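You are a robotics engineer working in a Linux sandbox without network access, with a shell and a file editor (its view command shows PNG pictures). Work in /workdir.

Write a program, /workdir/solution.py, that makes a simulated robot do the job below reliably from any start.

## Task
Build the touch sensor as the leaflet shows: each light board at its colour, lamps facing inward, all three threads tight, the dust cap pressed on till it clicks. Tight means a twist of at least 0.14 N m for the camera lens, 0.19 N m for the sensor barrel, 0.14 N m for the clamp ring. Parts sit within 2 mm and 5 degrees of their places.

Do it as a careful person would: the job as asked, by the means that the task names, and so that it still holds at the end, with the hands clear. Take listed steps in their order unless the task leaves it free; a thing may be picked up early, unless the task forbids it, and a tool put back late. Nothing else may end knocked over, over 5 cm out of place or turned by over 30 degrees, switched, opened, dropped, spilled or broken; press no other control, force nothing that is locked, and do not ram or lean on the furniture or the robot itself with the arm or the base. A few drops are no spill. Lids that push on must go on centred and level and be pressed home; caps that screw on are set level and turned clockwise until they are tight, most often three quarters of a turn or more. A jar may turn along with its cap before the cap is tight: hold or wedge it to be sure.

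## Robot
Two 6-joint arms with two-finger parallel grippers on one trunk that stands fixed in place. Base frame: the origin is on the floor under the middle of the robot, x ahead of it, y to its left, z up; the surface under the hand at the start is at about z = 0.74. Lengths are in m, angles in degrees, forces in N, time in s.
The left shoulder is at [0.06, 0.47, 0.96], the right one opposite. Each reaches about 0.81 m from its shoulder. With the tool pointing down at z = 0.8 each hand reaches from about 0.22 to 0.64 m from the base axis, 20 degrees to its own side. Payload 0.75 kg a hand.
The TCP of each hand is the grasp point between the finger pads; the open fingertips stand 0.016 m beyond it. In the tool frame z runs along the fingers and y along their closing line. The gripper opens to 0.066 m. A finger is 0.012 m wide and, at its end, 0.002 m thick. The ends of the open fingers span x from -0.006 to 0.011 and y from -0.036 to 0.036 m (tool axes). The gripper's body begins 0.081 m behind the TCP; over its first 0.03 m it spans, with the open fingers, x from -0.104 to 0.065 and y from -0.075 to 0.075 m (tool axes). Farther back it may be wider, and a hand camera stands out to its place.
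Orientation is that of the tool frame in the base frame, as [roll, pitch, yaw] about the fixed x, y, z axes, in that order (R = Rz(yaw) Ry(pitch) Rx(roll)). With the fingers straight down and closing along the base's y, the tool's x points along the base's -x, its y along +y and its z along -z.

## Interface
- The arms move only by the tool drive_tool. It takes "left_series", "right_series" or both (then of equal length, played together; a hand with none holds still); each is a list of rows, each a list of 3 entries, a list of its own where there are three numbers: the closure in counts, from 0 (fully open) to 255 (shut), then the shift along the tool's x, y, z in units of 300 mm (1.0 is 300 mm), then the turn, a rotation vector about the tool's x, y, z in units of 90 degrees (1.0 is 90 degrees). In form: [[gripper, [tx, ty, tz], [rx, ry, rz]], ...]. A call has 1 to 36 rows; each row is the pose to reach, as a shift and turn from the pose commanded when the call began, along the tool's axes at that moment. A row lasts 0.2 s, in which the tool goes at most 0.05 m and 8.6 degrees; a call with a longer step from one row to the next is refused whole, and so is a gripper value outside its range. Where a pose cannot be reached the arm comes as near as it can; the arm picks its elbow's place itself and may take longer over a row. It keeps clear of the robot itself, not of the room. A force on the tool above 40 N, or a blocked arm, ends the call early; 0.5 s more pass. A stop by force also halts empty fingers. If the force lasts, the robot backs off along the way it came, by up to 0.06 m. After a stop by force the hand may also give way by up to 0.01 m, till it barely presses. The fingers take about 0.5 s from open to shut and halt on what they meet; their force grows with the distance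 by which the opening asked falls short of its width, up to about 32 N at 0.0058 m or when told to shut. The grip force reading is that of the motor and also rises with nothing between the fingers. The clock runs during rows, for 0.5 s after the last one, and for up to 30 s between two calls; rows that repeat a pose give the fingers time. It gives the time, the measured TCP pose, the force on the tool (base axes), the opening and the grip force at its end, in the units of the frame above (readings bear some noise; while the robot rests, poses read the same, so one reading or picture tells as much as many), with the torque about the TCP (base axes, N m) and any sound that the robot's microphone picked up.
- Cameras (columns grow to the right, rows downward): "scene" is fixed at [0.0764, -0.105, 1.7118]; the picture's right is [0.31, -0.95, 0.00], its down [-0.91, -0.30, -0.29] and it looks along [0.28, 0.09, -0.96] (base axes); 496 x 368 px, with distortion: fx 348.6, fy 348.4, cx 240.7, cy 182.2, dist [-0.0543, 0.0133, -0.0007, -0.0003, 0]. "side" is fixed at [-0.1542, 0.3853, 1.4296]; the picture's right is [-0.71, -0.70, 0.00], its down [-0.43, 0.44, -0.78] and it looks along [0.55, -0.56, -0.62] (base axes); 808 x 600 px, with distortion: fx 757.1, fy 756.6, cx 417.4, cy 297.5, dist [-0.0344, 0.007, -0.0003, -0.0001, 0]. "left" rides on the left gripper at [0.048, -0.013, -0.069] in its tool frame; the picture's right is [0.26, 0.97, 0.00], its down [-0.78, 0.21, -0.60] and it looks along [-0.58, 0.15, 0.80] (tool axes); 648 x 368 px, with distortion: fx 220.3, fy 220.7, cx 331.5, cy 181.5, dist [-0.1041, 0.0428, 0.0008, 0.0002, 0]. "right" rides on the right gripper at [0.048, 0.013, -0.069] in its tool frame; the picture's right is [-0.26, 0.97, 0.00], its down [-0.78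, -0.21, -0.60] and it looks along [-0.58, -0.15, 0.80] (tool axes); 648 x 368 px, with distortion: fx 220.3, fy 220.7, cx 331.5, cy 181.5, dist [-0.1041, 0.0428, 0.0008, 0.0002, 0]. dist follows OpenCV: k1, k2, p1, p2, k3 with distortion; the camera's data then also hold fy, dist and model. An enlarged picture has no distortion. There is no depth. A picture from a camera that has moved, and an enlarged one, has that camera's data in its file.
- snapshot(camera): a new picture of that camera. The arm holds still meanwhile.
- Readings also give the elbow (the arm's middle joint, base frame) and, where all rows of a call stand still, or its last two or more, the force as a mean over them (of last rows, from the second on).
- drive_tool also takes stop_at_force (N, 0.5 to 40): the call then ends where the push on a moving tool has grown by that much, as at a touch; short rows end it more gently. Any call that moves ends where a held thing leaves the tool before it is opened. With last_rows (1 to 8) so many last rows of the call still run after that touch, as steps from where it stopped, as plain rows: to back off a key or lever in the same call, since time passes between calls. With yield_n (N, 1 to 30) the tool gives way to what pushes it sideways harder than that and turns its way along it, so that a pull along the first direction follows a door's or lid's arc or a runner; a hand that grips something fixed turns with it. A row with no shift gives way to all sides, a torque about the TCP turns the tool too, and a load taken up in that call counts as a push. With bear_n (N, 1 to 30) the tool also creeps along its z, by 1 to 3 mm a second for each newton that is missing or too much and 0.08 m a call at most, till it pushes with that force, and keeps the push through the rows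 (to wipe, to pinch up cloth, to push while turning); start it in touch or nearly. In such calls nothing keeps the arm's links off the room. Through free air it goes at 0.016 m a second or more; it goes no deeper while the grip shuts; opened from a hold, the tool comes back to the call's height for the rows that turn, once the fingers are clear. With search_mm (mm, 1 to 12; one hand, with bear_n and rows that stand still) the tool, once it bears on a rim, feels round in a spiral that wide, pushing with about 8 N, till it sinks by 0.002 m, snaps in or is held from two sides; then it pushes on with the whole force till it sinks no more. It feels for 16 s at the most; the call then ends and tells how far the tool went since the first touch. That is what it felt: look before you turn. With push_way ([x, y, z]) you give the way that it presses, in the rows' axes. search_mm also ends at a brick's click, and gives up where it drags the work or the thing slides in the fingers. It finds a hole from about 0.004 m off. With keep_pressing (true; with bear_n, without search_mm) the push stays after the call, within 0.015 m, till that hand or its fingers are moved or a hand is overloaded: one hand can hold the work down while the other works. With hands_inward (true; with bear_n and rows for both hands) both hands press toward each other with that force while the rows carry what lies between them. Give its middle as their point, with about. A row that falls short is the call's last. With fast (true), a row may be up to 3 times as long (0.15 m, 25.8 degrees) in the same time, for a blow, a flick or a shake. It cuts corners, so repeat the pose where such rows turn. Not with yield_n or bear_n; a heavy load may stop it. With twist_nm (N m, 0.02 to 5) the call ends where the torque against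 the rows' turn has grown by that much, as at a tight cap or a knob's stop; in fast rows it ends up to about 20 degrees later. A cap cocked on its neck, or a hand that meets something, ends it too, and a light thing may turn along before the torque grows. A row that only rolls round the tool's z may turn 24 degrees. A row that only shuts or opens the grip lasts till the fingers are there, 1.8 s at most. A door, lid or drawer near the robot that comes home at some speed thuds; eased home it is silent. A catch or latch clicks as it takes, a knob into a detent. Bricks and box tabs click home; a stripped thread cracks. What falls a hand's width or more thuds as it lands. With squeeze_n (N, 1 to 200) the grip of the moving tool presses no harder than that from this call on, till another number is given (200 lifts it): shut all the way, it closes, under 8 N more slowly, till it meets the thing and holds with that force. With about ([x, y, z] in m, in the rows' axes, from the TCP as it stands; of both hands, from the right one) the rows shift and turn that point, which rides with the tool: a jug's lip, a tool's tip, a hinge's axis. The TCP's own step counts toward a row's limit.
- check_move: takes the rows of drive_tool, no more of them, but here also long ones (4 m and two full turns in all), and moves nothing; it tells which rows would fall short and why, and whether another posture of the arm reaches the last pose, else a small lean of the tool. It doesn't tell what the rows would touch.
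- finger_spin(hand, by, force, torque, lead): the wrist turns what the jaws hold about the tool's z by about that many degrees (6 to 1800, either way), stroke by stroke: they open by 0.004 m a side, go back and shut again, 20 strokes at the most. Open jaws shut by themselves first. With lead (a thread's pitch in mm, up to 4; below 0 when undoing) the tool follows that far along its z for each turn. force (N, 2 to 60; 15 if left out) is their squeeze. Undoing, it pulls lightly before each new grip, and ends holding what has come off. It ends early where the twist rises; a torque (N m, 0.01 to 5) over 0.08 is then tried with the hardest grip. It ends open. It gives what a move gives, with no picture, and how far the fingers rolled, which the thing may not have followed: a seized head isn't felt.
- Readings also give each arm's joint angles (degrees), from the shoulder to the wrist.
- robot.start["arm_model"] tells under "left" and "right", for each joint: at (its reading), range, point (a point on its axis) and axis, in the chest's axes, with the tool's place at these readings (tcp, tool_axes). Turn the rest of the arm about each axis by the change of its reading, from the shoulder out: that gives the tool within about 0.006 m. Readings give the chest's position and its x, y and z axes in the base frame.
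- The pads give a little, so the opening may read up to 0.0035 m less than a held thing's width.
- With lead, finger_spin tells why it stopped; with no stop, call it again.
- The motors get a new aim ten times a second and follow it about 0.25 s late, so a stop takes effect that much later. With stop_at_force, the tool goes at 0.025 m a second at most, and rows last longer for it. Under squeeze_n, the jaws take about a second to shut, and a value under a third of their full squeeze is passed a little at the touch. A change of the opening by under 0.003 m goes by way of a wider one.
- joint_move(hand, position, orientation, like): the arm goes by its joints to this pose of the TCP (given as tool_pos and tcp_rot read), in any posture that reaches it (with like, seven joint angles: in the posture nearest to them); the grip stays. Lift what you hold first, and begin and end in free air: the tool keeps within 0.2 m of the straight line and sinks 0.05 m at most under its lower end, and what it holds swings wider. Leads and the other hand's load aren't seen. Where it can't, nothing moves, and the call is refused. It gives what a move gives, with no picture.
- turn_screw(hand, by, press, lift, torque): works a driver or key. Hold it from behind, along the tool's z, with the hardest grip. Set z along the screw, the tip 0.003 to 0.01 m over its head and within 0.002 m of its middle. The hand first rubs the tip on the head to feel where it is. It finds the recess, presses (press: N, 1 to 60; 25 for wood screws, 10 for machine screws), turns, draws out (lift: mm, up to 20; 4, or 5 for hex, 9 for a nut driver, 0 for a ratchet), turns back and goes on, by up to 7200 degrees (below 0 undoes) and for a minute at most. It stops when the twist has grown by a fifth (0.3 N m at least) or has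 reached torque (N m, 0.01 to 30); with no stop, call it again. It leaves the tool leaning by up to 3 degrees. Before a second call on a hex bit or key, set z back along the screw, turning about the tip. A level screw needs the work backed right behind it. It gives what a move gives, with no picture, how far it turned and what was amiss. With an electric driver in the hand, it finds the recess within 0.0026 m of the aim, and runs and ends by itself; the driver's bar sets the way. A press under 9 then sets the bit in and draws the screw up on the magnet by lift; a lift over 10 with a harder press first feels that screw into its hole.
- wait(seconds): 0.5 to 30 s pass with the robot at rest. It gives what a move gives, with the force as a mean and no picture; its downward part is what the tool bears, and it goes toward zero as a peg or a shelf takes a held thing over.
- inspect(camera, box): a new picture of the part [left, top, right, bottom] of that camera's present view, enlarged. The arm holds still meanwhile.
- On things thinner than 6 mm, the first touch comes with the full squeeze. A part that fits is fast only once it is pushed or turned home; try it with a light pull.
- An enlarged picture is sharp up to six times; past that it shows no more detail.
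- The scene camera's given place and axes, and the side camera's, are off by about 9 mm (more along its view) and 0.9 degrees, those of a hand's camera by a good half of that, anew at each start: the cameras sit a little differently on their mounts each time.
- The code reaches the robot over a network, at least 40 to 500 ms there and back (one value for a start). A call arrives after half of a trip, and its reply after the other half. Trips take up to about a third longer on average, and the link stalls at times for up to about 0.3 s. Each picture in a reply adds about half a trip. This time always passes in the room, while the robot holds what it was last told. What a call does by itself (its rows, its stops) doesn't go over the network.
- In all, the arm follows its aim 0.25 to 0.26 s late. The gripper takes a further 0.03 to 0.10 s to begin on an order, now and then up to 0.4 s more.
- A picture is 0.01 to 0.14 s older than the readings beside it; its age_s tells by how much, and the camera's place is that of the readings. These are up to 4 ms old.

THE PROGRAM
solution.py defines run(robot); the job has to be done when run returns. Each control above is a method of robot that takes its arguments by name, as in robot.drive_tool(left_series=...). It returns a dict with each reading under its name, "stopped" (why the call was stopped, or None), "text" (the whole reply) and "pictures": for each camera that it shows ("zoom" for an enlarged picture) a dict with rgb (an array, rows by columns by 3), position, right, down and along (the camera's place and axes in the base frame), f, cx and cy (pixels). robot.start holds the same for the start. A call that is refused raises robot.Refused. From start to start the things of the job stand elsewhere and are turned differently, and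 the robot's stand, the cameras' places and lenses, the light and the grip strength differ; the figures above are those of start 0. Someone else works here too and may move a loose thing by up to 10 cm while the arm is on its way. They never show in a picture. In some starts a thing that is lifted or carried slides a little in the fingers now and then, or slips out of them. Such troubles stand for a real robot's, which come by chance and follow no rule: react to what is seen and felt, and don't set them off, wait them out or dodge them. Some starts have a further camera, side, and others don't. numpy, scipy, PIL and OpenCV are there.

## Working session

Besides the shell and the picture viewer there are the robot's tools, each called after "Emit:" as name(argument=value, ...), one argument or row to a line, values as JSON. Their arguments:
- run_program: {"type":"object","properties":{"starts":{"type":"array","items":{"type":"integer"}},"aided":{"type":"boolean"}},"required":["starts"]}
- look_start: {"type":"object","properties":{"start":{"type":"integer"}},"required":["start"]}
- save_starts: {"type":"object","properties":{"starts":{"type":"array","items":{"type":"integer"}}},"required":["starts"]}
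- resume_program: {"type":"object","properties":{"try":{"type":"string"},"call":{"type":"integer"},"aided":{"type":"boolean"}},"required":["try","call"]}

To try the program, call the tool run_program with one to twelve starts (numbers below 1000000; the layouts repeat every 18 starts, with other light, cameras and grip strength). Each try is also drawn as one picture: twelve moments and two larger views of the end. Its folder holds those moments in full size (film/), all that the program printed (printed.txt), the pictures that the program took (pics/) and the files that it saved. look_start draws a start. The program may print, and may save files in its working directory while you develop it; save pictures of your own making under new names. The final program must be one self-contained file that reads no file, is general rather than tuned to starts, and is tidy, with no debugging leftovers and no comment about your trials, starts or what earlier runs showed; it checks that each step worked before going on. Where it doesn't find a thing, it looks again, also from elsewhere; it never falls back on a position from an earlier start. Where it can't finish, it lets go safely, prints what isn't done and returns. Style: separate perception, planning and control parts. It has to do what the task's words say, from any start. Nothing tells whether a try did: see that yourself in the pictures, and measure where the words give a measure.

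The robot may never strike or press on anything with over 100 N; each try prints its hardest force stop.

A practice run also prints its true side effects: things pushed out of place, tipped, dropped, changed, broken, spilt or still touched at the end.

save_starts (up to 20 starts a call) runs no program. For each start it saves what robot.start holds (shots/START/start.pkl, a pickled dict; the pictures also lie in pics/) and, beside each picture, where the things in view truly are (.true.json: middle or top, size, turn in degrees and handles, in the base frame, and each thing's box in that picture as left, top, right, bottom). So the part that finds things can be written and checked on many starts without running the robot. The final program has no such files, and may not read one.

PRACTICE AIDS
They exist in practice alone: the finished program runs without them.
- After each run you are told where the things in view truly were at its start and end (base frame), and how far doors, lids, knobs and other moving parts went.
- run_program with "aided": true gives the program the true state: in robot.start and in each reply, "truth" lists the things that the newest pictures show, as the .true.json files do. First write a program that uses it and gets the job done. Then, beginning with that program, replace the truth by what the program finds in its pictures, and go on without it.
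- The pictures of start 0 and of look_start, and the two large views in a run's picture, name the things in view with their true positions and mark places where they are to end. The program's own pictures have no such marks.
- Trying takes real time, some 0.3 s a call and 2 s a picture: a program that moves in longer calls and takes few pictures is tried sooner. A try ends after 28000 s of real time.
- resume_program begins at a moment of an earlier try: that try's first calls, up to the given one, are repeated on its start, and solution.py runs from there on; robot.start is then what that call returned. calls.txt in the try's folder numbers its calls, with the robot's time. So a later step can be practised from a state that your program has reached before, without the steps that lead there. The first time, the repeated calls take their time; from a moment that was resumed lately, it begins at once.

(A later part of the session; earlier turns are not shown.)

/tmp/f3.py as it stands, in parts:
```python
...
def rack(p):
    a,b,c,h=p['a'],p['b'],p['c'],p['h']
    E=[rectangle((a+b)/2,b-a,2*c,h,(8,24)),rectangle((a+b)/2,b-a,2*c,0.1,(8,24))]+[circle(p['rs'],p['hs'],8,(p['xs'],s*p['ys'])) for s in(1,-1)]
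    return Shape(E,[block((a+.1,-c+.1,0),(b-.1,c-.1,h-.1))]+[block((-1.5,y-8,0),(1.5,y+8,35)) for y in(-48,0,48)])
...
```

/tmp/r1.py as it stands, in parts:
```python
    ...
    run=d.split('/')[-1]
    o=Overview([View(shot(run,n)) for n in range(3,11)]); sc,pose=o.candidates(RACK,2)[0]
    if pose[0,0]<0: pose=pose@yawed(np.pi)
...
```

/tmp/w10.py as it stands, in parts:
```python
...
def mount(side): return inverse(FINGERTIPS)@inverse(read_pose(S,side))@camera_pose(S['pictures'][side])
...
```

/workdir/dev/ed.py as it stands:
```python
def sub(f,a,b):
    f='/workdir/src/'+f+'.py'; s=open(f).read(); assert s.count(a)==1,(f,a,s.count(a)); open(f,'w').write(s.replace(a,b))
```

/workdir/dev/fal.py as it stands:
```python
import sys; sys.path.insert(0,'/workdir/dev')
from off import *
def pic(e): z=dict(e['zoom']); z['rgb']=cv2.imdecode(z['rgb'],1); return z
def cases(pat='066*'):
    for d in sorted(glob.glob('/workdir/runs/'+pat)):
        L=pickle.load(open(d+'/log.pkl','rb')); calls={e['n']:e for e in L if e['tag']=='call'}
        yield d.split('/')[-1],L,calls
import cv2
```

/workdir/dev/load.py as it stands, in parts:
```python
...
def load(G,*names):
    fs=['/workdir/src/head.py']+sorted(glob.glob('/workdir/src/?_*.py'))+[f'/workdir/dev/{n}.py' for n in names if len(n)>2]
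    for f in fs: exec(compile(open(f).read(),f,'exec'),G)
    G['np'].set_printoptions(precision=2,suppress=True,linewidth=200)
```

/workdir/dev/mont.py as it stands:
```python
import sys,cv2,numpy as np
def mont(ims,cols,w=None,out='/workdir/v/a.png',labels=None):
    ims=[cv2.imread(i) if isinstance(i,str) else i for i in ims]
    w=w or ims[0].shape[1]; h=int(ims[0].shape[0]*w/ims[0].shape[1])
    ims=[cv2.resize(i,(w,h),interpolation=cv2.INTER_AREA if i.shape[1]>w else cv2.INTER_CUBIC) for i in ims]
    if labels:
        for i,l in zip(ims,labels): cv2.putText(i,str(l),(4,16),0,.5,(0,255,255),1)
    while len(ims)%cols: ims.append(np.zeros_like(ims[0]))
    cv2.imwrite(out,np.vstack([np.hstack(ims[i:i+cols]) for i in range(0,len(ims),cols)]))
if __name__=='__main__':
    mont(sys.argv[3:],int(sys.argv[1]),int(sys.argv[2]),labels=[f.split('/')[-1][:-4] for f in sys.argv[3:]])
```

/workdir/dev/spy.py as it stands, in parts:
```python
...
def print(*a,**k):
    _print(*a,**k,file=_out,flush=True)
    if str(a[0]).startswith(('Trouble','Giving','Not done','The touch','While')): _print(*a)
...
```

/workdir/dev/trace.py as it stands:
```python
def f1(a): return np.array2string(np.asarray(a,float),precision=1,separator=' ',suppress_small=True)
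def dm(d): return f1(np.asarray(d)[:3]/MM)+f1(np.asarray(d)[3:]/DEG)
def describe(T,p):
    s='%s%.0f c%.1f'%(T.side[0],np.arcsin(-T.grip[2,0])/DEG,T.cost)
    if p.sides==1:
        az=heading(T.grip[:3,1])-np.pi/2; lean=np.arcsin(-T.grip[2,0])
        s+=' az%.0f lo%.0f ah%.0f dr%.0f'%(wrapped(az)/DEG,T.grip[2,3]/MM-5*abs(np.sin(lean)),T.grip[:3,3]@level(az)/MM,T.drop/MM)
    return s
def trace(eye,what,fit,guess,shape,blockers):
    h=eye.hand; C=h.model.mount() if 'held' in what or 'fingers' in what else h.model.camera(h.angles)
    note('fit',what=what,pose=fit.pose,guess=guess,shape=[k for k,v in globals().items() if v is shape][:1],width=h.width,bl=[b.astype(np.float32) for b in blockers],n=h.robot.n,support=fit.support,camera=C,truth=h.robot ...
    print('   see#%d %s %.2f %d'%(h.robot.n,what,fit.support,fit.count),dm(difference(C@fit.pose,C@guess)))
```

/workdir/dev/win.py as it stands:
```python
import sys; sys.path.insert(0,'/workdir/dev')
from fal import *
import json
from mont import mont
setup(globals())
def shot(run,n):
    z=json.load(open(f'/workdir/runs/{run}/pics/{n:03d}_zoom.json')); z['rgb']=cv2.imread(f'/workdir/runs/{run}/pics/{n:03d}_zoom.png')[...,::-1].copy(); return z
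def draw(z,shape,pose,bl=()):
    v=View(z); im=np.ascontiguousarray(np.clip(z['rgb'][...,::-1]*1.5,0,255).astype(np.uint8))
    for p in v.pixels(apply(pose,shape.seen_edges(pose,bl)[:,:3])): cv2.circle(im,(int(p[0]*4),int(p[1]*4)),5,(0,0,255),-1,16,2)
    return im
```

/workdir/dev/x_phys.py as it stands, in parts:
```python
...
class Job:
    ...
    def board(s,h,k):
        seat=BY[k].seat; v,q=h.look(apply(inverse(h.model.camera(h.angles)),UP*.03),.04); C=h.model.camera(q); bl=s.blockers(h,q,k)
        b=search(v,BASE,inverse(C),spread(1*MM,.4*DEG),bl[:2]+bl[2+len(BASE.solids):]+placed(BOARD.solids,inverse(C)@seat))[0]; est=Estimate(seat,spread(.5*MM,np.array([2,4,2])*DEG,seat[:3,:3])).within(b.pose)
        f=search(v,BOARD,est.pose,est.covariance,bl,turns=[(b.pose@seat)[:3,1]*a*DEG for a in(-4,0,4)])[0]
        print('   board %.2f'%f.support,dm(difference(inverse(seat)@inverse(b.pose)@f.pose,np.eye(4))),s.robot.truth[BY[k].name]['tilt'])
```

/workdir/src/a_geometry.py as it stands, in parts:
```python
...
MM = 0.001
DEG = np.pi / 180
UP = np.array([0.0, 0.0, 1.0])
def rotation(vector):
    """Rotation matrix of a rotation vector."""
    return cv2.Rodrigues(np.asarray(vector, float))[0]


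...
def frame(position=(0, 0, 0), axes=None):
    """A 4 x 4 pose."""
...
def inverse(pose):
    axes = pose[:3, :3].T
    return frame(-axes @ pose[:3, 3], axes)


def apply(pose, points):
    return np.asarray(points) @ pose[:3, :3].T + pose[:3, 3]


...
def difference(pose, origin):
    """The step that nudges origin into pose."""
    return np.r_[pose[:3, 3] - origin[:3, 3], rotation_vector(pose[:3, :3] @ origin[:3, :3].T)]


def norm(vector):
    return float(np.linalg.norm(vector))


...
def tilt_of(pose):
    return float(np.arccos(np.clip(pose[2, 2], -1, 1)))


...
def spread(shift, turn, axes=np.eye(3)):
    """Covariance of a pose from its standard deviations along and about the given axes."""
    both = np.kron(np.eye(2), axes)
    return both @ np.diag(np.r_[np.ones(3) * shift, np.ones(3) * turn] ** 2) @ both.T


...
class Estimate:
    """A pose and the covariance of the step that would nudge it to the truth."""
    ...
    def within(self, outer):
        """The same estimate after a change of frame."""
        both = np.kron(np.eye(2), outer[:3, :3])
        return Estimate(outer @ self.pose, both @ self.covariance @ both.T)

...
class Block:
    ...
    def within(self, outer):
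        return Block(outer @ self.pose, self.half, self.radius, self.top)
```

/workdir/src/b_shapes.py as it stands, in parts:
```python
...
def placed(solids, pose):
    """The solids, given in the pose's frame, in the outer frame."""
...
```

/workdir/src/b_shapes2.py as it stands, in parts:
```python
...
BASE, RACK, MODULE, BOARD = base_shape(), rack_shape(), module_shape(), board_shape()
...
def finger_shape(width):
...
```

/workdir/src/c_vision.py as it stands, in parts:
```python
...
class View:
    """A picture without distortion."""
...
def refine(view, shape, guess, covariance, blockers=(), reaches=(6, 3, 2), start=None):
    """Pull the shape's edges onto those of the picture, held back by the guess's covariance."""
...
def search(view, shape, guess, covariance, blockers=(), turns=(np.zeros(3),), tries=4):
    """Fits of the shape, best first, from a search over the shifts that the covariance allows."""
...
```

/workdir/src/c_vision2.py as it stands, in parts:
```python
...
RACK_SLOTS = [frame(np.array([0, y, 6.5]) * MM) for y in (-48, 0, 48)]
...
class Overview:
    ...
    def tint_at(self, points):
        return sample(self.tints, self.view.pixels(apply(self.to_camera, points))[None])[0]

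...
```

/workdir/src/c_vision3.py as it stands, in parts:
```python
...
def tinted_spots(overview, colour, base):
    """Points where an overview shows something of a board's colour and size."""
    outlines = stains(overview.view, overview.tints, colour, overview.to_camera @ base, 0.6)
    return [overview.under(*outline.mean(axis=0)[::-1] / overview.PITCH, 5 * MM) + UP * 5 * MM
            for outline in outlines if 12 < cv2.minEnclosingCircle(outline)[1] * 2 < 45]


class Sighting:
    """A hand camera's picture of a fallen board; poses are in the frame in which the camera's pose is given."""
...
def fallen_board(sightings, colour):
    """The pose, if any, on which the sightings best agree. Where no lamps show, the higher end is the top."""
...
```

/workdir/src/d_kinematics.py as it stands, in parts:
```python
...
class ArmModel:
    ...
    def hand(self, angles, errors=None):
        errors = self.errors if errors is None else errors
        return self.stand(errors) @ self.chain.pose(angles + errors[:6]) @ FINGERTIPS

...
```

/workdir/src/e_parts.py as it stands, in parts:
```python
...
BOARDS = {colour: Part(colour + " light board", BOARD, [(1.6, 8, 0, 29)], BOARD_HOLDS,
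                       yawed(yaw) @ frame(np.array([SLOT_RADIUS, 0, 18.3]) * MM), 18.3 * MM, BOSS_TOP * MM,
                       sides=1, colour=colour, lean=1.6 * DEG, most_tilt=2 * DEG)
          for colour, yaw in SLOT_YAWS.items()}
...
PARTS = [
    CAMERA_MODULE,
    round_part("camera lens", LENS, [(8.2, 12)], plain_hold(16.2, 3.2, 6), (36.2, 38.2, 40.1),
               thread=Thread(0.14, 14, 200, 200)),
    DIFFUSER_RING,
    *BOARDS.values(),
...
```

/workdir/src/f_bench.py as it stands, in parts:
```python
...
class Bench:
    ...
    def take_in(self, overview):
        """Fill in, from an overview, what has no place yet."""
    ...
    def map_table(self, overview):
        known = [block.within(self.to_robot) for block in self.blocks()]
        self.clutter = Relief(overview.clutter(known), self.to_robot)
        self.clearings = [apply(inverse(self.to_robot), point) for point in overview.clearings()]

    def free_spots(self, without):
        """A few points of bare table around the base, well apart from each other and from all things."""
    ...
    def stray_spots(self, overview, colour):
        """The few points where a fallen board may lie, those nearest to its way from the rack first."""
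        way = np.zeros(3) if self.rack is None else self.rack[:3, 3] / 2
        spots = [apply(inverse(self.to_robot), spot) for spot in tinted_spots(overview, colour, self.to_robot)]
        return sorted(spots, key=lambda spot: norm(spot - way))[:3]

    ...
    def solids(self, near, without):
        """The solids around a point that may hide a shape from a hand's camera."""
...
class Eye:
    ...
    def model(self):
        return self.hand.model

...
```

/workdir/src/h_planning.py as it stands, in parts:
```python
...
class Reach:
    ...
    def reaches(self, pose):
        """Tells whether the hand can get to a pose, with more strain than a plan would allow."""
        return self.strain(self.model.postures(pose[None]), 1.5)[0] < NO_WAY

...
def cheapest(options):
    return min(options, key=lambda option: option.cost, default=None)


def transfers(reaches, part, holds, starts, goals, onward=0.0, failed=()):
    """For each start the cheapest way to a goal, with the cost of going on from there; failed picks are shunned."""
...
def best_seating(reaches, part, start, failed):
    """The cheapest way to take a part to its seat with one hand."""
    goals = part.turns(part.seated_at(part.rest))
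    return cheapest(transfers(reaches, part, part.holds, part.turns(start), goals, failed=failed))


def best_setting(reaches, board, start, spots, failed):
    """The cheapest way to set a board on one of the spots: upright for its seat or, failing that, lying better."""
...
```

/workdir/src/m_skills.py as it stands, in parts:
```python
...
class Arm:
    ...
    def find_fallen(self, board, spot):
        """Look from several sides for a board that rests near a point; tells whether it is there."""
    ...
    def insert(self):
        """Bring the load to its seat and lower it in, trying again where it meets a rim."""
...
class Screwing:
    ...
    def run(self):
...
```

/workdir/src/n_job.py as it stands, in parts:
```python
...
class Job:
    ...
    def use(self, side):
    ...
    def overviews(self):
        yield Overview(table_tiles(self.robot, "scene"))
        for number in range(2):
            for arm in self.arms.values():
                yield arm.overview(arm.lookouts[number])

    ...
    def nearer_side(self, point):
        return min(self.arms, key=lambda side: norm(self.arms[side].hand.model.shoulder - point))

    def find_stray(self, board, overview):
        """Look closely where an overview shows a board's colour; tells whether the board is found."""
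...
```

View /workdir/v/b.png

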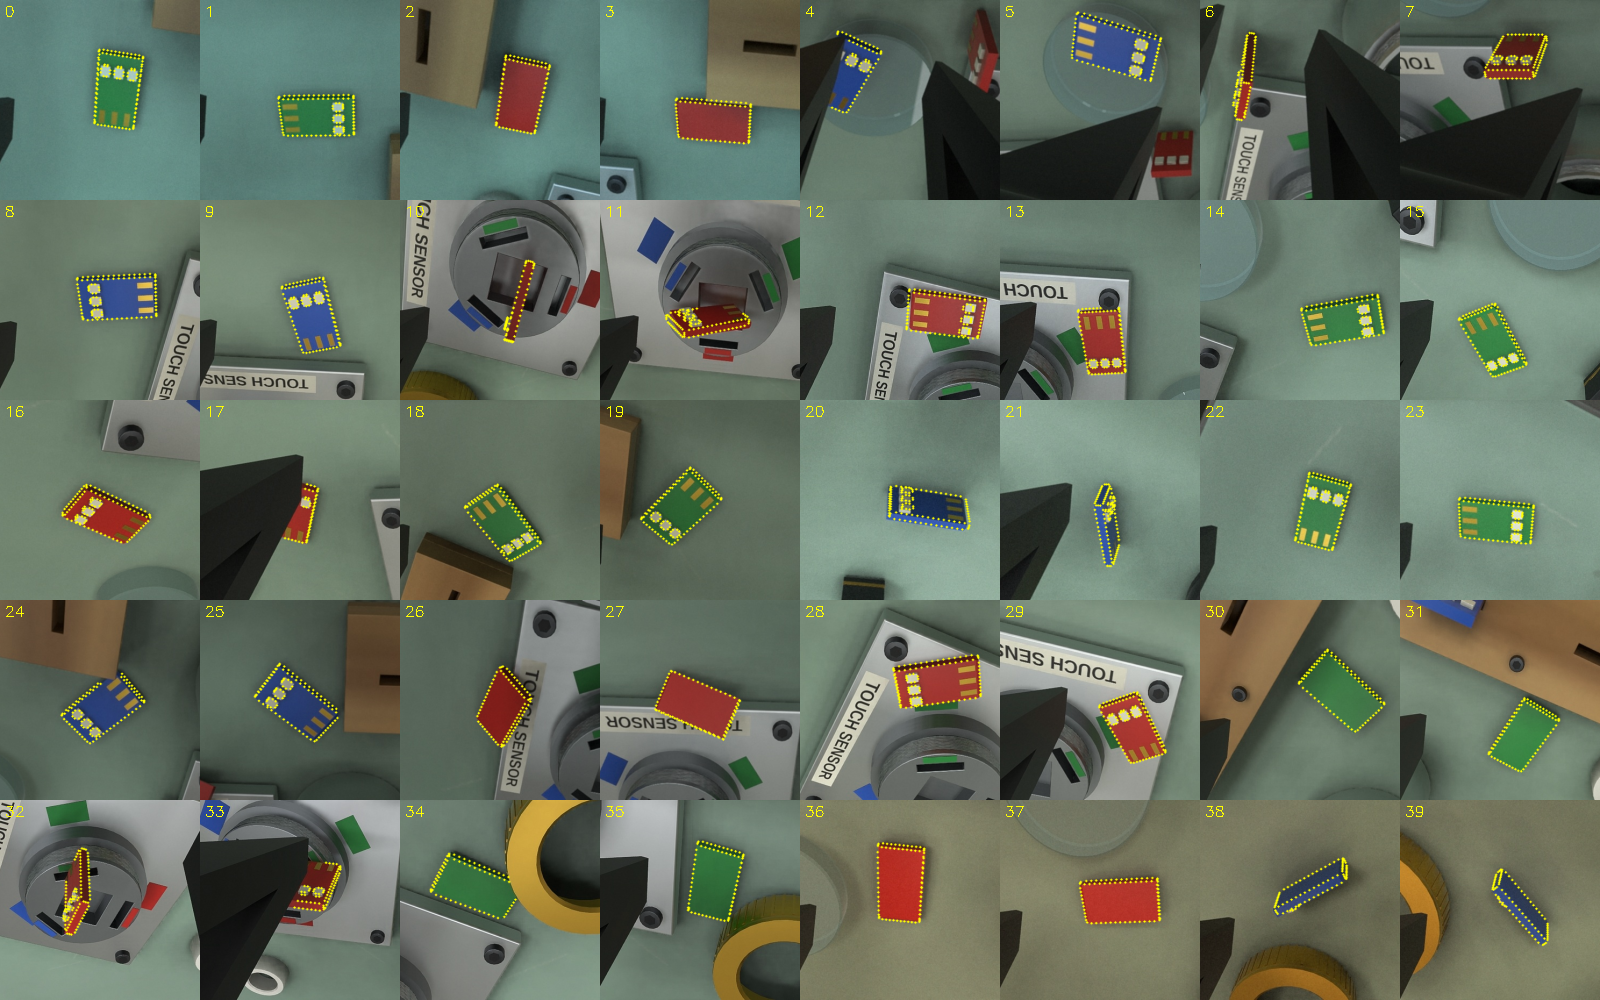

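```bash
cd /workdir; sed -i "s|for n in range(3,11)\])|for n in sorted(int(f[-13:-10]) for f in glob.glob(d+'/pics/0[01]?_zoom.json'))[:8]])|" /tmp/r1.py; (OMP_NUM_THREADS=1 timeout 100 python3 /tmp/r1.py 0 > /tmp/o0.txt 2>&1 &  OMP_NUM_THREADS=1 timeout 100 python3 /tmp/r1.py 1 > /tmp/o1.txt 2>&1; wait); sort /tmp/o0.txt /tmp/o1.txt; python3 dev/mont.py 3 480 /tmp/rk_069_start{84,85,86,87,89,94}.png; cp v/a.png v/b.png; p=runs/069_start89/pics; python3 dev/mont.py 4 400 $p/{294,305,311,312,315,318,321,356,359,363,379,385}_zoom.png; cp v/a.png v/c.png; ls runs/069_start94/pics | grep png | sed 's/_zoom.png//' | tail -90 | tr '\n' ' '
```

```text
067_start72 2.11 [0.39 0.1 ] 1 [[-0.9700000286102295, 0.27000001072883606, -0.07000000029802322], [-0.9700000286102295, 0.2800000011920929, -0.07999999821186066]] [[-0.20999999344348907, 0.3700000047683716, -0.2800000011920929], [-0.25, 0.38999998569488525, -0.25]]
067_start73 2.36 [0.36 0.06] -1 [[-0.9900000095367432, 0.2199999988079071, 0.0], [-1.090000033378601, 0.27000001072883606, -0.12999999523162842]] [[-0.20000000298023224, 0.3799999952316284, -0.2199999988079071], [-0.20999999344348907, 0.3700000047683716, -0.18000000715255737]]
067_start74 2.07 [0.35 0.15] -2 [[-0.6000000238418579, 0.23000000417232513, 0.019999999552965164], [-0.5600000023841858, 0.25999999046325684, -0.05000000074505806]] [[-0.18000000715255737, 0.36000001430511475, -0.20999999344348907], [-0.1899999976158142, 0.36000001430511475, -0.18000000715255737]]
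067_start75 2.30 [0.32 0.17] -1 [[-0.9399999976158142, 0.25, -0.05999999865889549], [-0.9900000095367432, 0.25, -0.07000000029802322]] [[-0.20999999344348907, 0.3700000047683716, -0.23000000417232513], [-0.2199999988079071, 0.3700000047683716, -0.20000000298023224]]
067_start76 2.23 [0.45 0.14] -0 [[-0.7200000286102295, 0.23000000417232513, -0.03999999910593033], [-0.7099999785423279, 0.2199999988079071, -0.029999999329447746]] [[-0.15000000596046448, 0.33000001311302185, -0.23999999463558197], [-0.1599999964237213, 0.33000001311302185, -0.20999999344348907]]
067_start77 2.15 [0.33 0.15] 0 [[-0.7400000095367432, 0.23999999463558197, 0.0], [-0.7400000095367432, 0.23000000417232513, 0.009999999776482582]] [[-0.1899999976158142, 0.3700000047683716, -0.23000000417232513], [-0.20000000298023224, 0.3799999952316284, -0.20000000298023224]]
067_start78 2.25 [0.44 0.2 ] -1 [[-0.8399999737739563, 0.17000000178813934, 0.05000000074505806], [-0.8299999833106995, 0.1899999976158142, 0.019999999552965164]] [[-0.09000000357627869, 0.3400000035762787, -0.1899999976158142], [-0.12999999523162842, 0.3499999940395355, -0.18000000715255737]]
067_start79 2.41 [0.35 0.17] 0 [[-0.8899999856948853, 0.2199999988079071, -0.009999999776482582], [-0.8199999928474426, 0.20999999344348907, -0.0]] [[-0.15000000596046448, 0.3400000035762787, -0.20999999344348907], [-0.1599999964237213, 0.3499999940395355, -0.1899999976158142]]
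067_start80 2.17 [0.41 0.17] 0 [[-0.8100000023841858, 0.25999999046325684, -0.07000000029802322], [-0.8100000023841858, 0.23999999463558197, -0.019999999552965164]] [[-0.17000000178813934, 0.36000001430511475, -0.23999999463558197], [-0.20999999344348907, 0.36000001430511475, -0.20999999344348907]]
067_start81 2.46 [0.34 0.26] -0 [[-0.9100000262260437, 0.23999999463558197, -0.009999999776482582], [-1.0, 0.25999999046325684, -0.05000000074505806]] [[-0.1899999976158142, 0.3799999952316284, -0.23000000417232513], [-0.20999999344348907, 0.3700000047683716, -0.20000000298023224]]
067_start82 2.39 [0.44 0.2 ] -1 [[-0.6899999976158142, 0.17000000178813934, 0.03999999910593033], [-0.7099999785423279, 0.18000000715255737, 0.03999999910593033]] [[-0.10000000149011612, 0.3400000035762787, -0.1899999976158142], [-0.14000000059604645, 0.3499999940395355, -0.1899999976158142]]
067_start83 2.06 [0.35 0.19] -0 [[-1.0700000524520874, 0.20999999344348907, -0.03999999910593033], [-1.3300000429153442, 0.28999999165534973, -0.20000000298023224]] [[-0.25, 0.3799999952316284, -0.28999999165534973], [-0.2800000011920929, 0.38999998569488525, -0.27000001072883606]]
069_start84 2.42 [0.33 0.15] 1 [[-0.7200000286102295, 0.2800000011920929, -0.029999999329447746], [-0.8100000023841858, 0.30000001192092896, -0.07999999821186066]] [[-0.17000000178813934, 0.3700000047683716, -0.23000000417232513], [-0.1599999964237213, 0.3799999952316284, -0.1899999976158142]]
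069_start85 2.06 [0.34 0.15] -0 [[-1.1299999952316284, 0.41999998688697815, -0.2800000011920929], [-1.1399999856948853, 0.4099999964237213, -0.33000001311302185]] [[-0.25, 0.3700000047683716, -0.28999999165534973], [-0.28999999165534973, 0.3700000047683716, -0.25999999046325684]]
069_start86 2.07 [0.41 0.25] -1 [[-0.9399999976158142, 0.25, -0.05000000074505806], [-0.9900000095367432, 0.28999999165534973, -0.10999999940395355]] [[-0.23000000417232513, 0.38999998569488525, -0.28999999165534973], [-0.23999999463558197, 0.38999998569488525, -0.2800000011920929]]
069_start87 2.28 [0.35 0.14] 0 [[-0.7900000214576721, 0.25, -0.009999999776482582], [-0.800000011920929, 0.25, -0.0]] [[-0.17000000178813934, 0.3700000047683716, -0.2199999988079071], [-0.1899999976158142, 0.3700000047683716, -0.1899999976158142]]
069_start88 2.34 [0.33 0.14] 0 [[-0.800000011920929, 0.27000001072883606, -0.03999999910593033], [-0.8700000047683716, 0.27000001072883606, -0.03999999910593033]] [[-0.20000000298023224, 0.3700000047683716, -0.23000000417232513], [-0.2199999988079071, 0.3799999952316284, -0.20000000298023224]]
069_start89 2.49 [0.35 0.18] -0 [[-0.6899999976158142, 0.23999999463558197, -0.0], [-0.699999988079071, 0.23000000417232513, 0.019999999552965164]] [[-0.1599999964237213, 0.36000001430511475, -0.1899999976158142], [-0.18000000715255737, 0.36000001430511475, -0.18000000715255737]]
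069_start90 2.26 [0.39 0.09] -1 [[-1.0099999904632568, 0.20999999344348907, -0.009999999776482582], [-1.2799999713897705, 0.23999999463558197, -0.07999999821186066]] [[-0.2199999988079071, 0.36000001430511475, -0.2800000011920929], [-0.23999999463558197, 0.3700000047683716, -0.25]]
069_start91 2.14 [0.36 0.07] 0 [[-0.6800000071525574, 0.23000000417232513, 0.009999999776482582], [-0.7200000286102295, 0.27000001072883606, -0.05000000074505806]] [[-0.2199999988079071, 0.3799999952316284, -0.25999999046325684], [-0.23000000417232513, 0.38999998569488525, -0.2199999988079071]]
069_start92 2.48 [0.36 0.15] -0 [[-0.699999988079071, 0.20999999344348907, 0.029999999329447746], [-0.7200000286102295, 0.2199999988079071, 0.0]] [[-0.14000000059604645, 0.3499999940395355, -0.20000000298023224], [-0.1599999964237213, 0.36000001430511475, -0.18000000715255737]]
069_start93 2.09 [0.35 0.16] -1 [[-1.0299999713897705, 0.25999999046325684, -0.05000000074505806], [-1.0399999618530273, 0.27000001072883606, -0.05000000074505806]] [[-0.23000000417232513, 0.38999998569488525, -0.2800000011920929], [-0.25, 0.38999998569488525, -0.25]]
069_start94 2.38 [0.44 0.15] 0 [[-0.7200000286102295, 0.23000000417232513, -0.029999999329447746], [-0.6899999976158142, 0.23999999463558197, -0.019999999552965164]] [[-0.14000000059604645, 0.33000001311302185, -0.20999999344348907], [-0.15000000596046448, 0.33000001311302185, -0.20000000298023224]]
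069_start95 2.41 [0.36 0.15] 0 [[-0.6700000166893005, 0.25999999046325684, -0.029999999329447746], [-0.6899999976158142, 0.27000001072883606, -0.03999999910593033]] [[-0.14000000059604645, 0.3499999940395355, -0.20000000298023224], [-0.17000000178813934, 0.36000001430511475, -0.18000000715255737]]
693 694 696 697 699 700 702 703 706 709 713 714 716 717 719 720 725 726 728 729 731 732 736 737 739 740 742 743 745 746 748 749 750 751 752 753 754 755 757 760 765 766 768 769 771 772 774 775 777 778 780 781 784 787 791 792 794 795 797 798 803 804 806 807 809 810 814 815 817 818 820 821 823 824 826 827 828 829 830 831 832 833 835 838 842 843 845 846 848 849 
```

View /workdir/v/b.png

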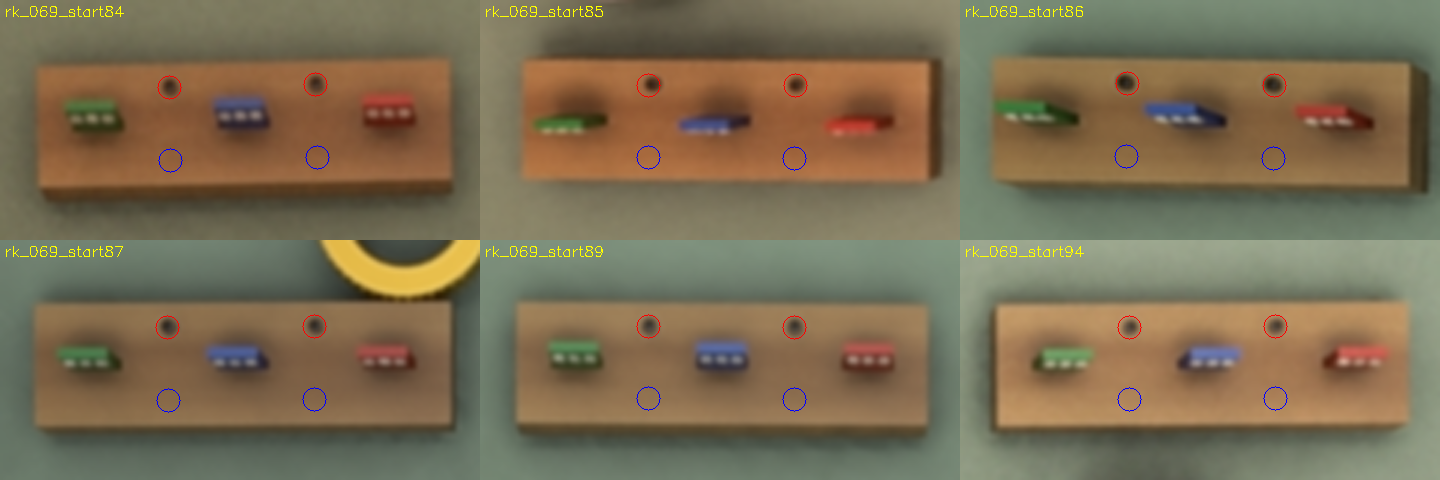

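View /workdir/v/c.png

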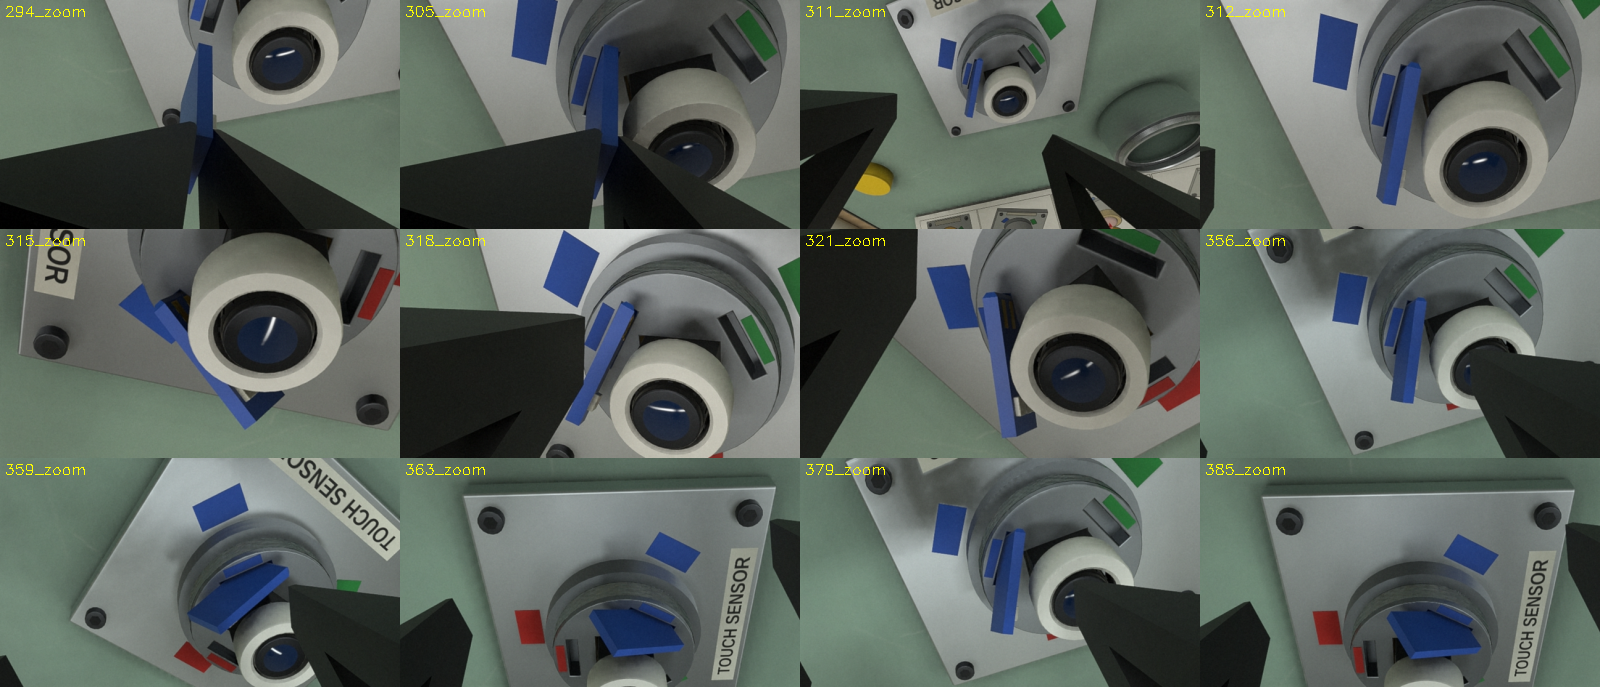

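```bash
cd /workdir; cat > /tmp/e3.py <<'EOF'
import sys; sys.path.insert(0,'/workdir/dev')
from ed import sub
sub('c_vision2','self.tint_at(apply(turned, screws))[:, 1].sum())','self.tint_at(apply(turned, screws))[:, 0].sum())')
sub('c_vision2','''        return (labels == 1 + sizes[1:, cv2.CC_STAT_AREA].argmax()).astype(np.uint8)
''','''        return (labels == np.argmax([0, *sizes[1:, cv2.CC_STAT_AREA]])).astype(np.uint8)
''')
sub('n_job','''        for overview in self.overviews():
            self.bench.take_in(overview)
            if part in self.bench.places or (part.colour and self.find_stray(part, overview)):
                return True
        return False
''','''        for number, overview in enumerate(self.overviews()):
            self.bench.take_in(overview)
            if part.colour and part not in self.bench.places:
                self.seek_stray(part, self.bench.stray_spots(overview, part, number == 0))
                if number == 0:
                    self.bench.map_table(overview)
            if part in self.bench.places:
                return True
        return False
''')
sub('n_job','''    def find_stray(self, board, overview):
        """Look closely where an overview shows a board's colour; tells whether the board is found."""
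        for spot in self.bench.stray_spots(overview, board.colour):
            if self.use(self.nearer_side(spot)).find_fallen(board, spot):
                self.bench.map_table(overview)
                return True
        self.use(None)
        return False
''','''    def seek_stray(self, board, spots):
        """Look closely at these points till a board is found, or else park again."""
        if not any(self.use(self.nearer_side(spot)).find_fallen(board, spot) for spot in spots):
            self.use(None)
''')
sub('f_bench','''    def stray_spots(self, overview, colour):
        """The few points where a fallen board may lie, those nearest to its way from the rack first."""
        way = np.zeros(3) if self.rack is None else self.rack[:3, 3] / 2
        spots = [apply(inverse(self.to_robot), spot) for spot in tinted_spots(overview, colour, self.to_robot)]
        return sorted(spots, key=lambda spot: norm(spot - way))[:3]
''','''    def stray_spots(self, overview, board, with_seat):
        """The few points where a lost board may be, those nearest to its way from the rack first."""
        way = np.zeros(3) if self.rack is None else self.rack[:3, 3] / 2
        spots = [apply(inverse(self.to_robot), spot) for spot in tinted_spots(overview, board.colour, self.to_robot)]
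        spots += [apply(board.seat, UP * board.height)] * with_seat
        return sorted(spots, key=lambda spot: norm(spot - way))[:3]
''')
EOF
python3 /tmp/e3.py; cat > /tmp/r2.py <<'EOF'
import sys; sys.path.insert(0,'/workdir/dev')
exec(open('/workdir/dev/win.py').read())
exec(open('/workdir/dev/trace.py').read())
import re
def go(run,ns,keep,bxy,extra):
    job=U(gzip.open(glob.glob(f'/workdir/runs/{keep}/keep_*.pkl')[0],'rb')).load()[-1]; B=job.bench
    B.places={p:p.seat for p in PARTS[:3]+[BOARDS[c] for c in extra]}; B.rack=None; B.clutter=None
    B.clearings=[np.array([x,y,0]) for x in (-.1,0,.1) for y in (-.1,0,.1)]
    W=frame((bxy[0]-.002,bxy[1],.74)); S=[]; p=BOARDS['blue']; ims=[]
    for n in ns:
        z=shot(run,n); v=View(z); g=inverse(v.pose)@W; bl=lambda T,w: placed(B.solids(np.zeros(3),w),T)
        f=search(v,BASE,g,spread(.008,.03),bl(g,BASE))[0]; f=refine(v,BASE,f.pose,spread(.01,.05),bl(f.pose,BASE),(4,3,2))
        print(n,'%.2f'%f.support,f.count,end='; '); S.append(Sighting(v,inverse(f.pose),bl(f.pose,p)))
    P=fallen_board(S,'blue')
    if P is None: return
    print(run,dm(difference(inverse(p.seat)@P,np.eye(4))),'tilt %.0f'%(tilt_of(P)/DEG))
    for s,n in zip(S,ns): cv2.imwrite(f'/tmp/k_{run[-2:]}_{n}.png',draw(shot(run,n),BOARD,inverse(s.camera)@P,s.blockers))
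    B.places[p]=P; R=job.reaches(p)
    for h in p.holds:
        T=cheapest(transfers(R,p,[h],P[None],p.seat[None])); print('  direct',describe(T,p))
    T=best_setting(R,p,P,B.free_spots(p),[]); print('  setting',describe(T,p),T.hold.width)
    pickle.dump(P,open(f'/tmp/P{run[-2:]}.pkl','wb'))
if sys.argv[1]=='0': go('069_start89',(356,359,363),'066_start5',(.45,0),[])
else: go('069_start94',(843,846,849),'066_start4',(.55,0),['red','green'])
EOF
rm -f /tmp/k_*.png; (OMP_NUM_THREADS=1 timeout 80 python3 /tmp/r2.py 0 > /tmp/o0.txt 2>&1 &  OMP_NUM_THREADS=1 timeout 80 python3 /tmp/r2.py 1 > /tmp/o1.txt 2>&1; wait); cat /tmp/o0.txt /tmp/o1.txt; python3 dev/mont.py 3 500 /tmp/k_*.png runs/069_start89/pics/{277,293,305}_zoom.png
```

```text
356 0.70 236; 359 0.66 274; 363 0.83 285;   fallen blue 72 ('[-15.3 -10.3  24.6]', '[ 0.2 -8.5  5.2]')
069_start89 [-0.9 -8.1  6.3][-58.7  -0.8  -0.4] tilt 59
  direct r30 c3.2 az-180 lo22 ah-2 dr0
  direct l-45 c76.8 az-90 lo25 ah4 dr2
  setting r59 c47.9 az91 lo15 ah3 dr0 0.0036000000000000003
843 0.41 265; 846 0.75 245; 849 0.62 280;   fallen blue 1 ('[ 2.5 -2.4 12.2]', '[-0.   0.7 10. ]')
```

View /workdir/v/a.png

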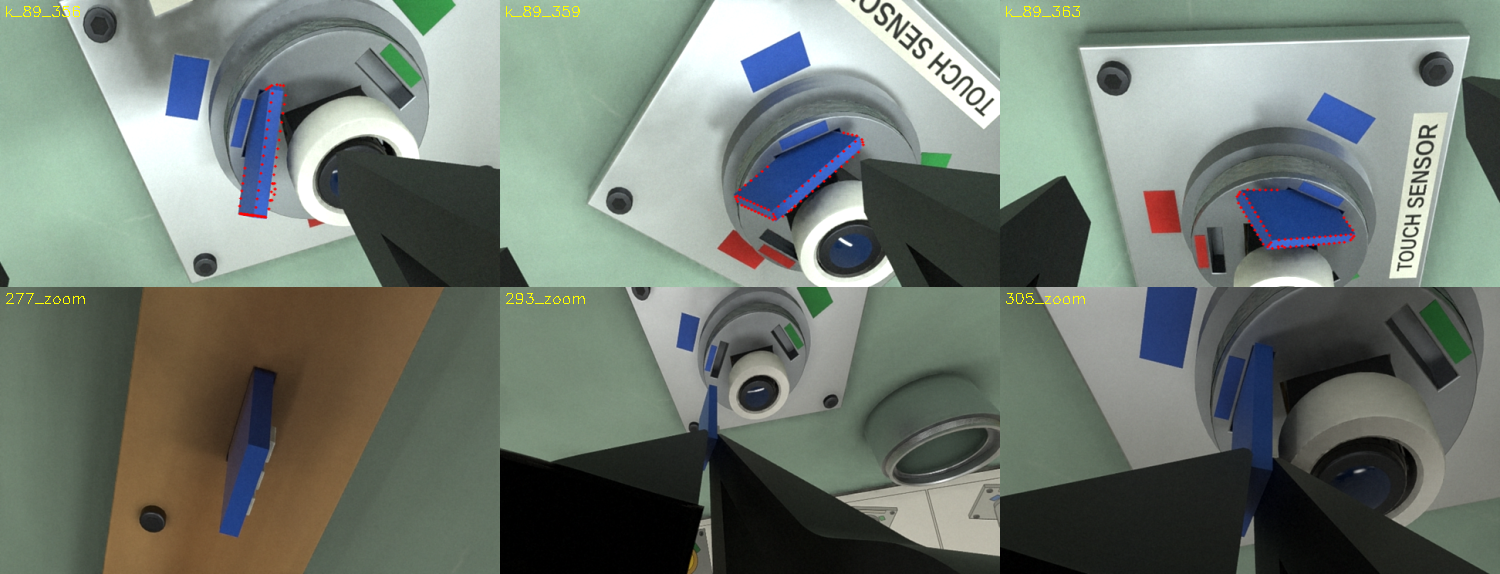

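```bash
cd /workdir; cat > /tmp/r3.py <<'EOF'
import sys; sys.path.insert(0,'/workdir/dev')
exec(open('/workdir/dev/win.py').read())
exec(open('/workdir/dev/trace.py').read())
job=U(gzip.open(glob.glob('/workdir/runs/066_start5/keep_*.pkl')[0],'rb')).load()[-1]; B=job.bench; p=BOARDS['blue']
B.places={q:q.seat for q in PARTS[:3]}; B.places[p]=B.rack@RACK_SLOTS[1]
T=best_seating(job.reaches(p),p,B.places[p],[]); print(describe(T,p),T.hold.width)
M=job.arms[T.side].hand.model.mount(); sh=finger_shape(.002)
v=View(shot('069_start89',293)); f=search(v,sh,inverse(M),spread(.002,.01))[0]; f=refine(v,sh,f.pose,spread(.003,.02),(),(4,3,2)); print('fingers',f.support,f.count,dm(difference(f.pose,inverse(M))))
H=f.pose; held=inverse(T.grip); bl=placed(sh.solids,H)
for n in (294,305):
    z=shot('069_start89',n); v=View(z); best=[]
    for a in range(-56,57,8):
        g=Estimate(frame(axes=rotation(np.array([0,a*DEG,0])))@held,spread(np.array([2,.4,2])*MM,np.array([1.5,4,1.5])*DEG)).within(H)
        r=search(v,BOARD,g.pose,g.covariance,bl,tries=2)[0]; d=difference(inverse(H)@r.pose,held); best.append((r.merit,r))
        print(n,a,'%.2f %.2f %d'%(r.merit,r.support,r.count),dm(d))
    cv2.imwrite(f'/tmp/h_{n}.png',draw(z,BOARD,max(best,key=lambda b:b[0])[1].pose,bl)); cv2.imwrite(f'/tmp/h_{n}n.png',draw(z,BOARD,best[7][1].pose,bl))
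EOF
OMP_NUM_THREADS=1 timeout 80 python3 /tmp/r3.py; python3 dev/mont.py 2 648 /tmp/h_*.png; sed -n '/^class Fit/,/^def search/p' src/c_vision.py | head -70; awk '$1>=276 && $1<=311' runs/069_start89/calls.txt | tr '\n' ';'
```

```text
l20 c4.3 az90 lo25 ah-2 dr4 0.0031000000000000003
fingers 0.19231908653431043 82 [ 5.   0.7 -0. ][0.7 0.7 1. ]
294 -56 0.00 0.00 0 [-24.8   0.   -5.4][ -0. -56.   0.]
294 -48 0.14 0.18 32 [-21.2  -0.   -2.9][ -0.1 -48.7   0. ]
294 -40 0.14 0.14 44 [-15.7   0.2  -0.6][ -1.1 -35.6   0.6]
294 -32 0.23 0.23 49 [-12.9   0.5  -0.8][ -3.8 -26.4   1.2]
294 -24 0.12 0.12 48 [-10.6  -0.    1.2][ -0.7 -25.2  -0.1]
294 -16 0.36 0.36 46 [-6.2 -0.3  1.9][-2.  -9.6 -0.3]
294 -8 0.38 0.38 43 [-5.7 -0.4  1.2][-1.7 -6.4 -0.4]
294 0 0.24 0.24 59 [ 2.7  0.8 -1.8][ 0.2 -0.3  1.2]
294 8 0.28 0.28 53 [ 4.9  0.6 -3.1][ 1.   8.2 -0.1]
294 16 0.29 0.29 52 [ 6.7  0.1 -3.2][ 2.4 14.5 -0.2]
294 24 0.28 0.28 51 [ 8.3 -0.1 -5.5][ 2.9 21.3 -1.4]
294 32 0.14 0.14 63 [16.5  0.2 -6.3][-1.1 30.3  0.6]
294 40 0.14 0.14 51 [ 15.3   0.2 -11.3][ 0.6 39.9  0.4]
294 48 0.23 0.23 55 [ 17.6   0.3 -15.5][-1.5 50.6  2.3]
294 56 0.29 0.29 67 [ 19.5   0.2 -18.8][-2.3 57.5  2.5]
305 -56 0.00 0.00 0 [-24.8   0.   -5.4][ -0. -56.   0.]
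305 -48 0.19 0.19 40 [-20.5   0.1  -2.9][  0.7 -46.1   0.2]
305 -40 0.10 0.10 43 [-16.3   0.1  -0.6][ -0.8 -37.3   0.3]
305 -32 0.12 0.12 43 [-13.5   0.2   0.2][ -0.8 -29.2   0.8]
305 -24 0.14 0.14 50 [-9.9 -0.   1.2][ -0.9 -24.   -0. ]
305 -16 0.34 0.34 39 [-9.  -0.   0.5][ -2.4 -12.9   0.5]
305 -8 0.37 0.37 43 [-5.7 -0.4  1.3][-1.7 -6.5 -0.4]
305 0 0.22 0.22 58 [ 2.4  0.9 -1.9][-0.2 -0.5  1.2]
305 8 0.26 0.26 52 [ 3.8  0.6 -4.1][1.  6.8 0.7]
305 16 0.26 0.26 52 [ 5.6  0.6 -4.9][ 1.  11.4 -0.8]
305 24 0.26 0.26 47 [ 7.8  0.1 -6.6][ 2.4 21.9 -1.7]
305 32 0.17 0.17 60 [15.8  0.6 -7.9][ 0.3 29.3  0.1]
305 40 0.18 0.18 63 [17.5  0.4 -8.6][ 0.3 34.9 -1.5]
305 48 0.25 0.25 54 [ 14.7   0.2 -15. ][-0.9 52.7  0.6]
305 56 0.22 0.22 57 [ 15.5  -0.1 -17.6][-1.1 52.9  0.4]
class Fit(Estimate):
    """A shape's pose in a camera's frame; support is the share of its edges that were found."""
    support: float
    count: int

    @property
    def merit(self):
        return self.support * min(1.0, self.count / 40)


def refine(view, shape, guess, covariance, blockers=(), reaches=(6, 3, 2), start=None):
    """Pull the shape's edges onto those of the picture, held back by the guess's covariance."""
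    pose = guess if start is None else start
    belief = information = np.linalg.inv(covariance)
    for reach in reaches:
        edges = shape.seen_edges(pose, blockers)
        points = apply(pose, edges[:, :3])
        inside = view.holds(view.pixels(points), reach + 3)
        if inside.sum() < 12:
            return Fit(guess, covariance, 0.0, 0)
        points, edges = points[inside], edges[inside]
        normals = view.normals(points, edges[:, 3:] @ pose[:3, :3].T)
        where, strength = view.edge_candidates(view.pixels(points), normals, reach)
        push = np.c_[normals, -(normals * points[:, :2]).sum(axis=1) / points[:, 2]]
        push *= view.focal / points[:, 2:]
        jacobian = np.c_[push, np.cross(points - pose[:3, 3], push)]
        strayed, step = difference(pose, guess), np.zeros(6)
        for width in np.geomspace(reach * 0.6, max(0.6, reach * 0.25), 6):
            miss = where - (jacobian @ step)[:, None]
            weight = strength * np.exp(-0.5 * (miss / width) ** 2)
            total = weight.sum(axis=1)
            target = (weight * where).sum(axis=1) / (total + 1e-9)
            trust = total / (total + 0.2) / max(1.0, width) ** 2
            information = belief + jacobian.T @ (jacobian * trust[:, None])
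            step = np.linalg.solve(information, jacobian.T @ (trust * target) - belief @ strayed)
        pose = nudged(pose, step)
    found = (np.minimum(2 * strength, 1) * np.exp(-0.5 * (miss / 0.7) ** 2)).max(axis=1)
    return Fit(pose, np.linalg.inv(information), float(found.mean()), len(found))


def best_shifts(view, shape, pose, shifts, field, blockers=()):
    """How well the shape's edges agree with the picture's for each shift of the pose."""
    edges = shape.seen_edges(pose, blockers)
    edges = edges[::max(1, len(edges) // 120)]
    if len(edges) < 8:
        return np.zeros(len(shifts))
    points = apply(pose, edges[:, :3])
    nx, ny = view.normals(points, edges[:, 3:] @ pose[:3, :3].T).T
    doubled = np.c_[nx * nx - ny * ny, 2 * nx * ny]
    scores = [(sample(field, view.pixels(points[None] + some[:, None])) * doubled).sum(axis=2).mean(axis=1)
              for some in np.array_split(shifts, 1 + len(shifts) // 4000)]
    return np.concatenate(scores)


def search(view, shape, guess, covariance, blockers=(), turns=(np.zeros(3),), tries=4):
276 487.1 s inspect;277 487.4 s inspect;278 490.1 s drive_tool;279 490.2 s inspect;280 490.6 s inspect;281 492.2 s drive_tool;282 492.9 s drive_tool;283 502.0 s drive_tool;284 502.8 s joint_move;285 509.8 s drive_tool;286 510.8 s drive_tool;287 512.9 s drive_tool;288 514.3 s drive_tool;289 515.9 s drive_tool;290 517.6 s drive_tool;291 519.2 s drive_tool;292 520.1 s drive_tool;293 521.3 s drive_tool;294 522.2 s drive_tool;295 523.0 s drive_tool;296 525.0 s drive_tool;297 525.9 s drive_tool;298 526.7 s drive_tool;299 529.3 s drive_tool;300 530.4 s drive_tool;301 537.9 s drive_tool;302 538.0 s inspect;303 538.0 s inspect;304 538.1 s inspect;305 538.2 s inspect;306 538.3 s inspect;307 538.4 s inspect;308 538.5 s inspect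;309 538.6 s inspect;310 543.5 s joint_move;311 550.5 s drive_tool;
```

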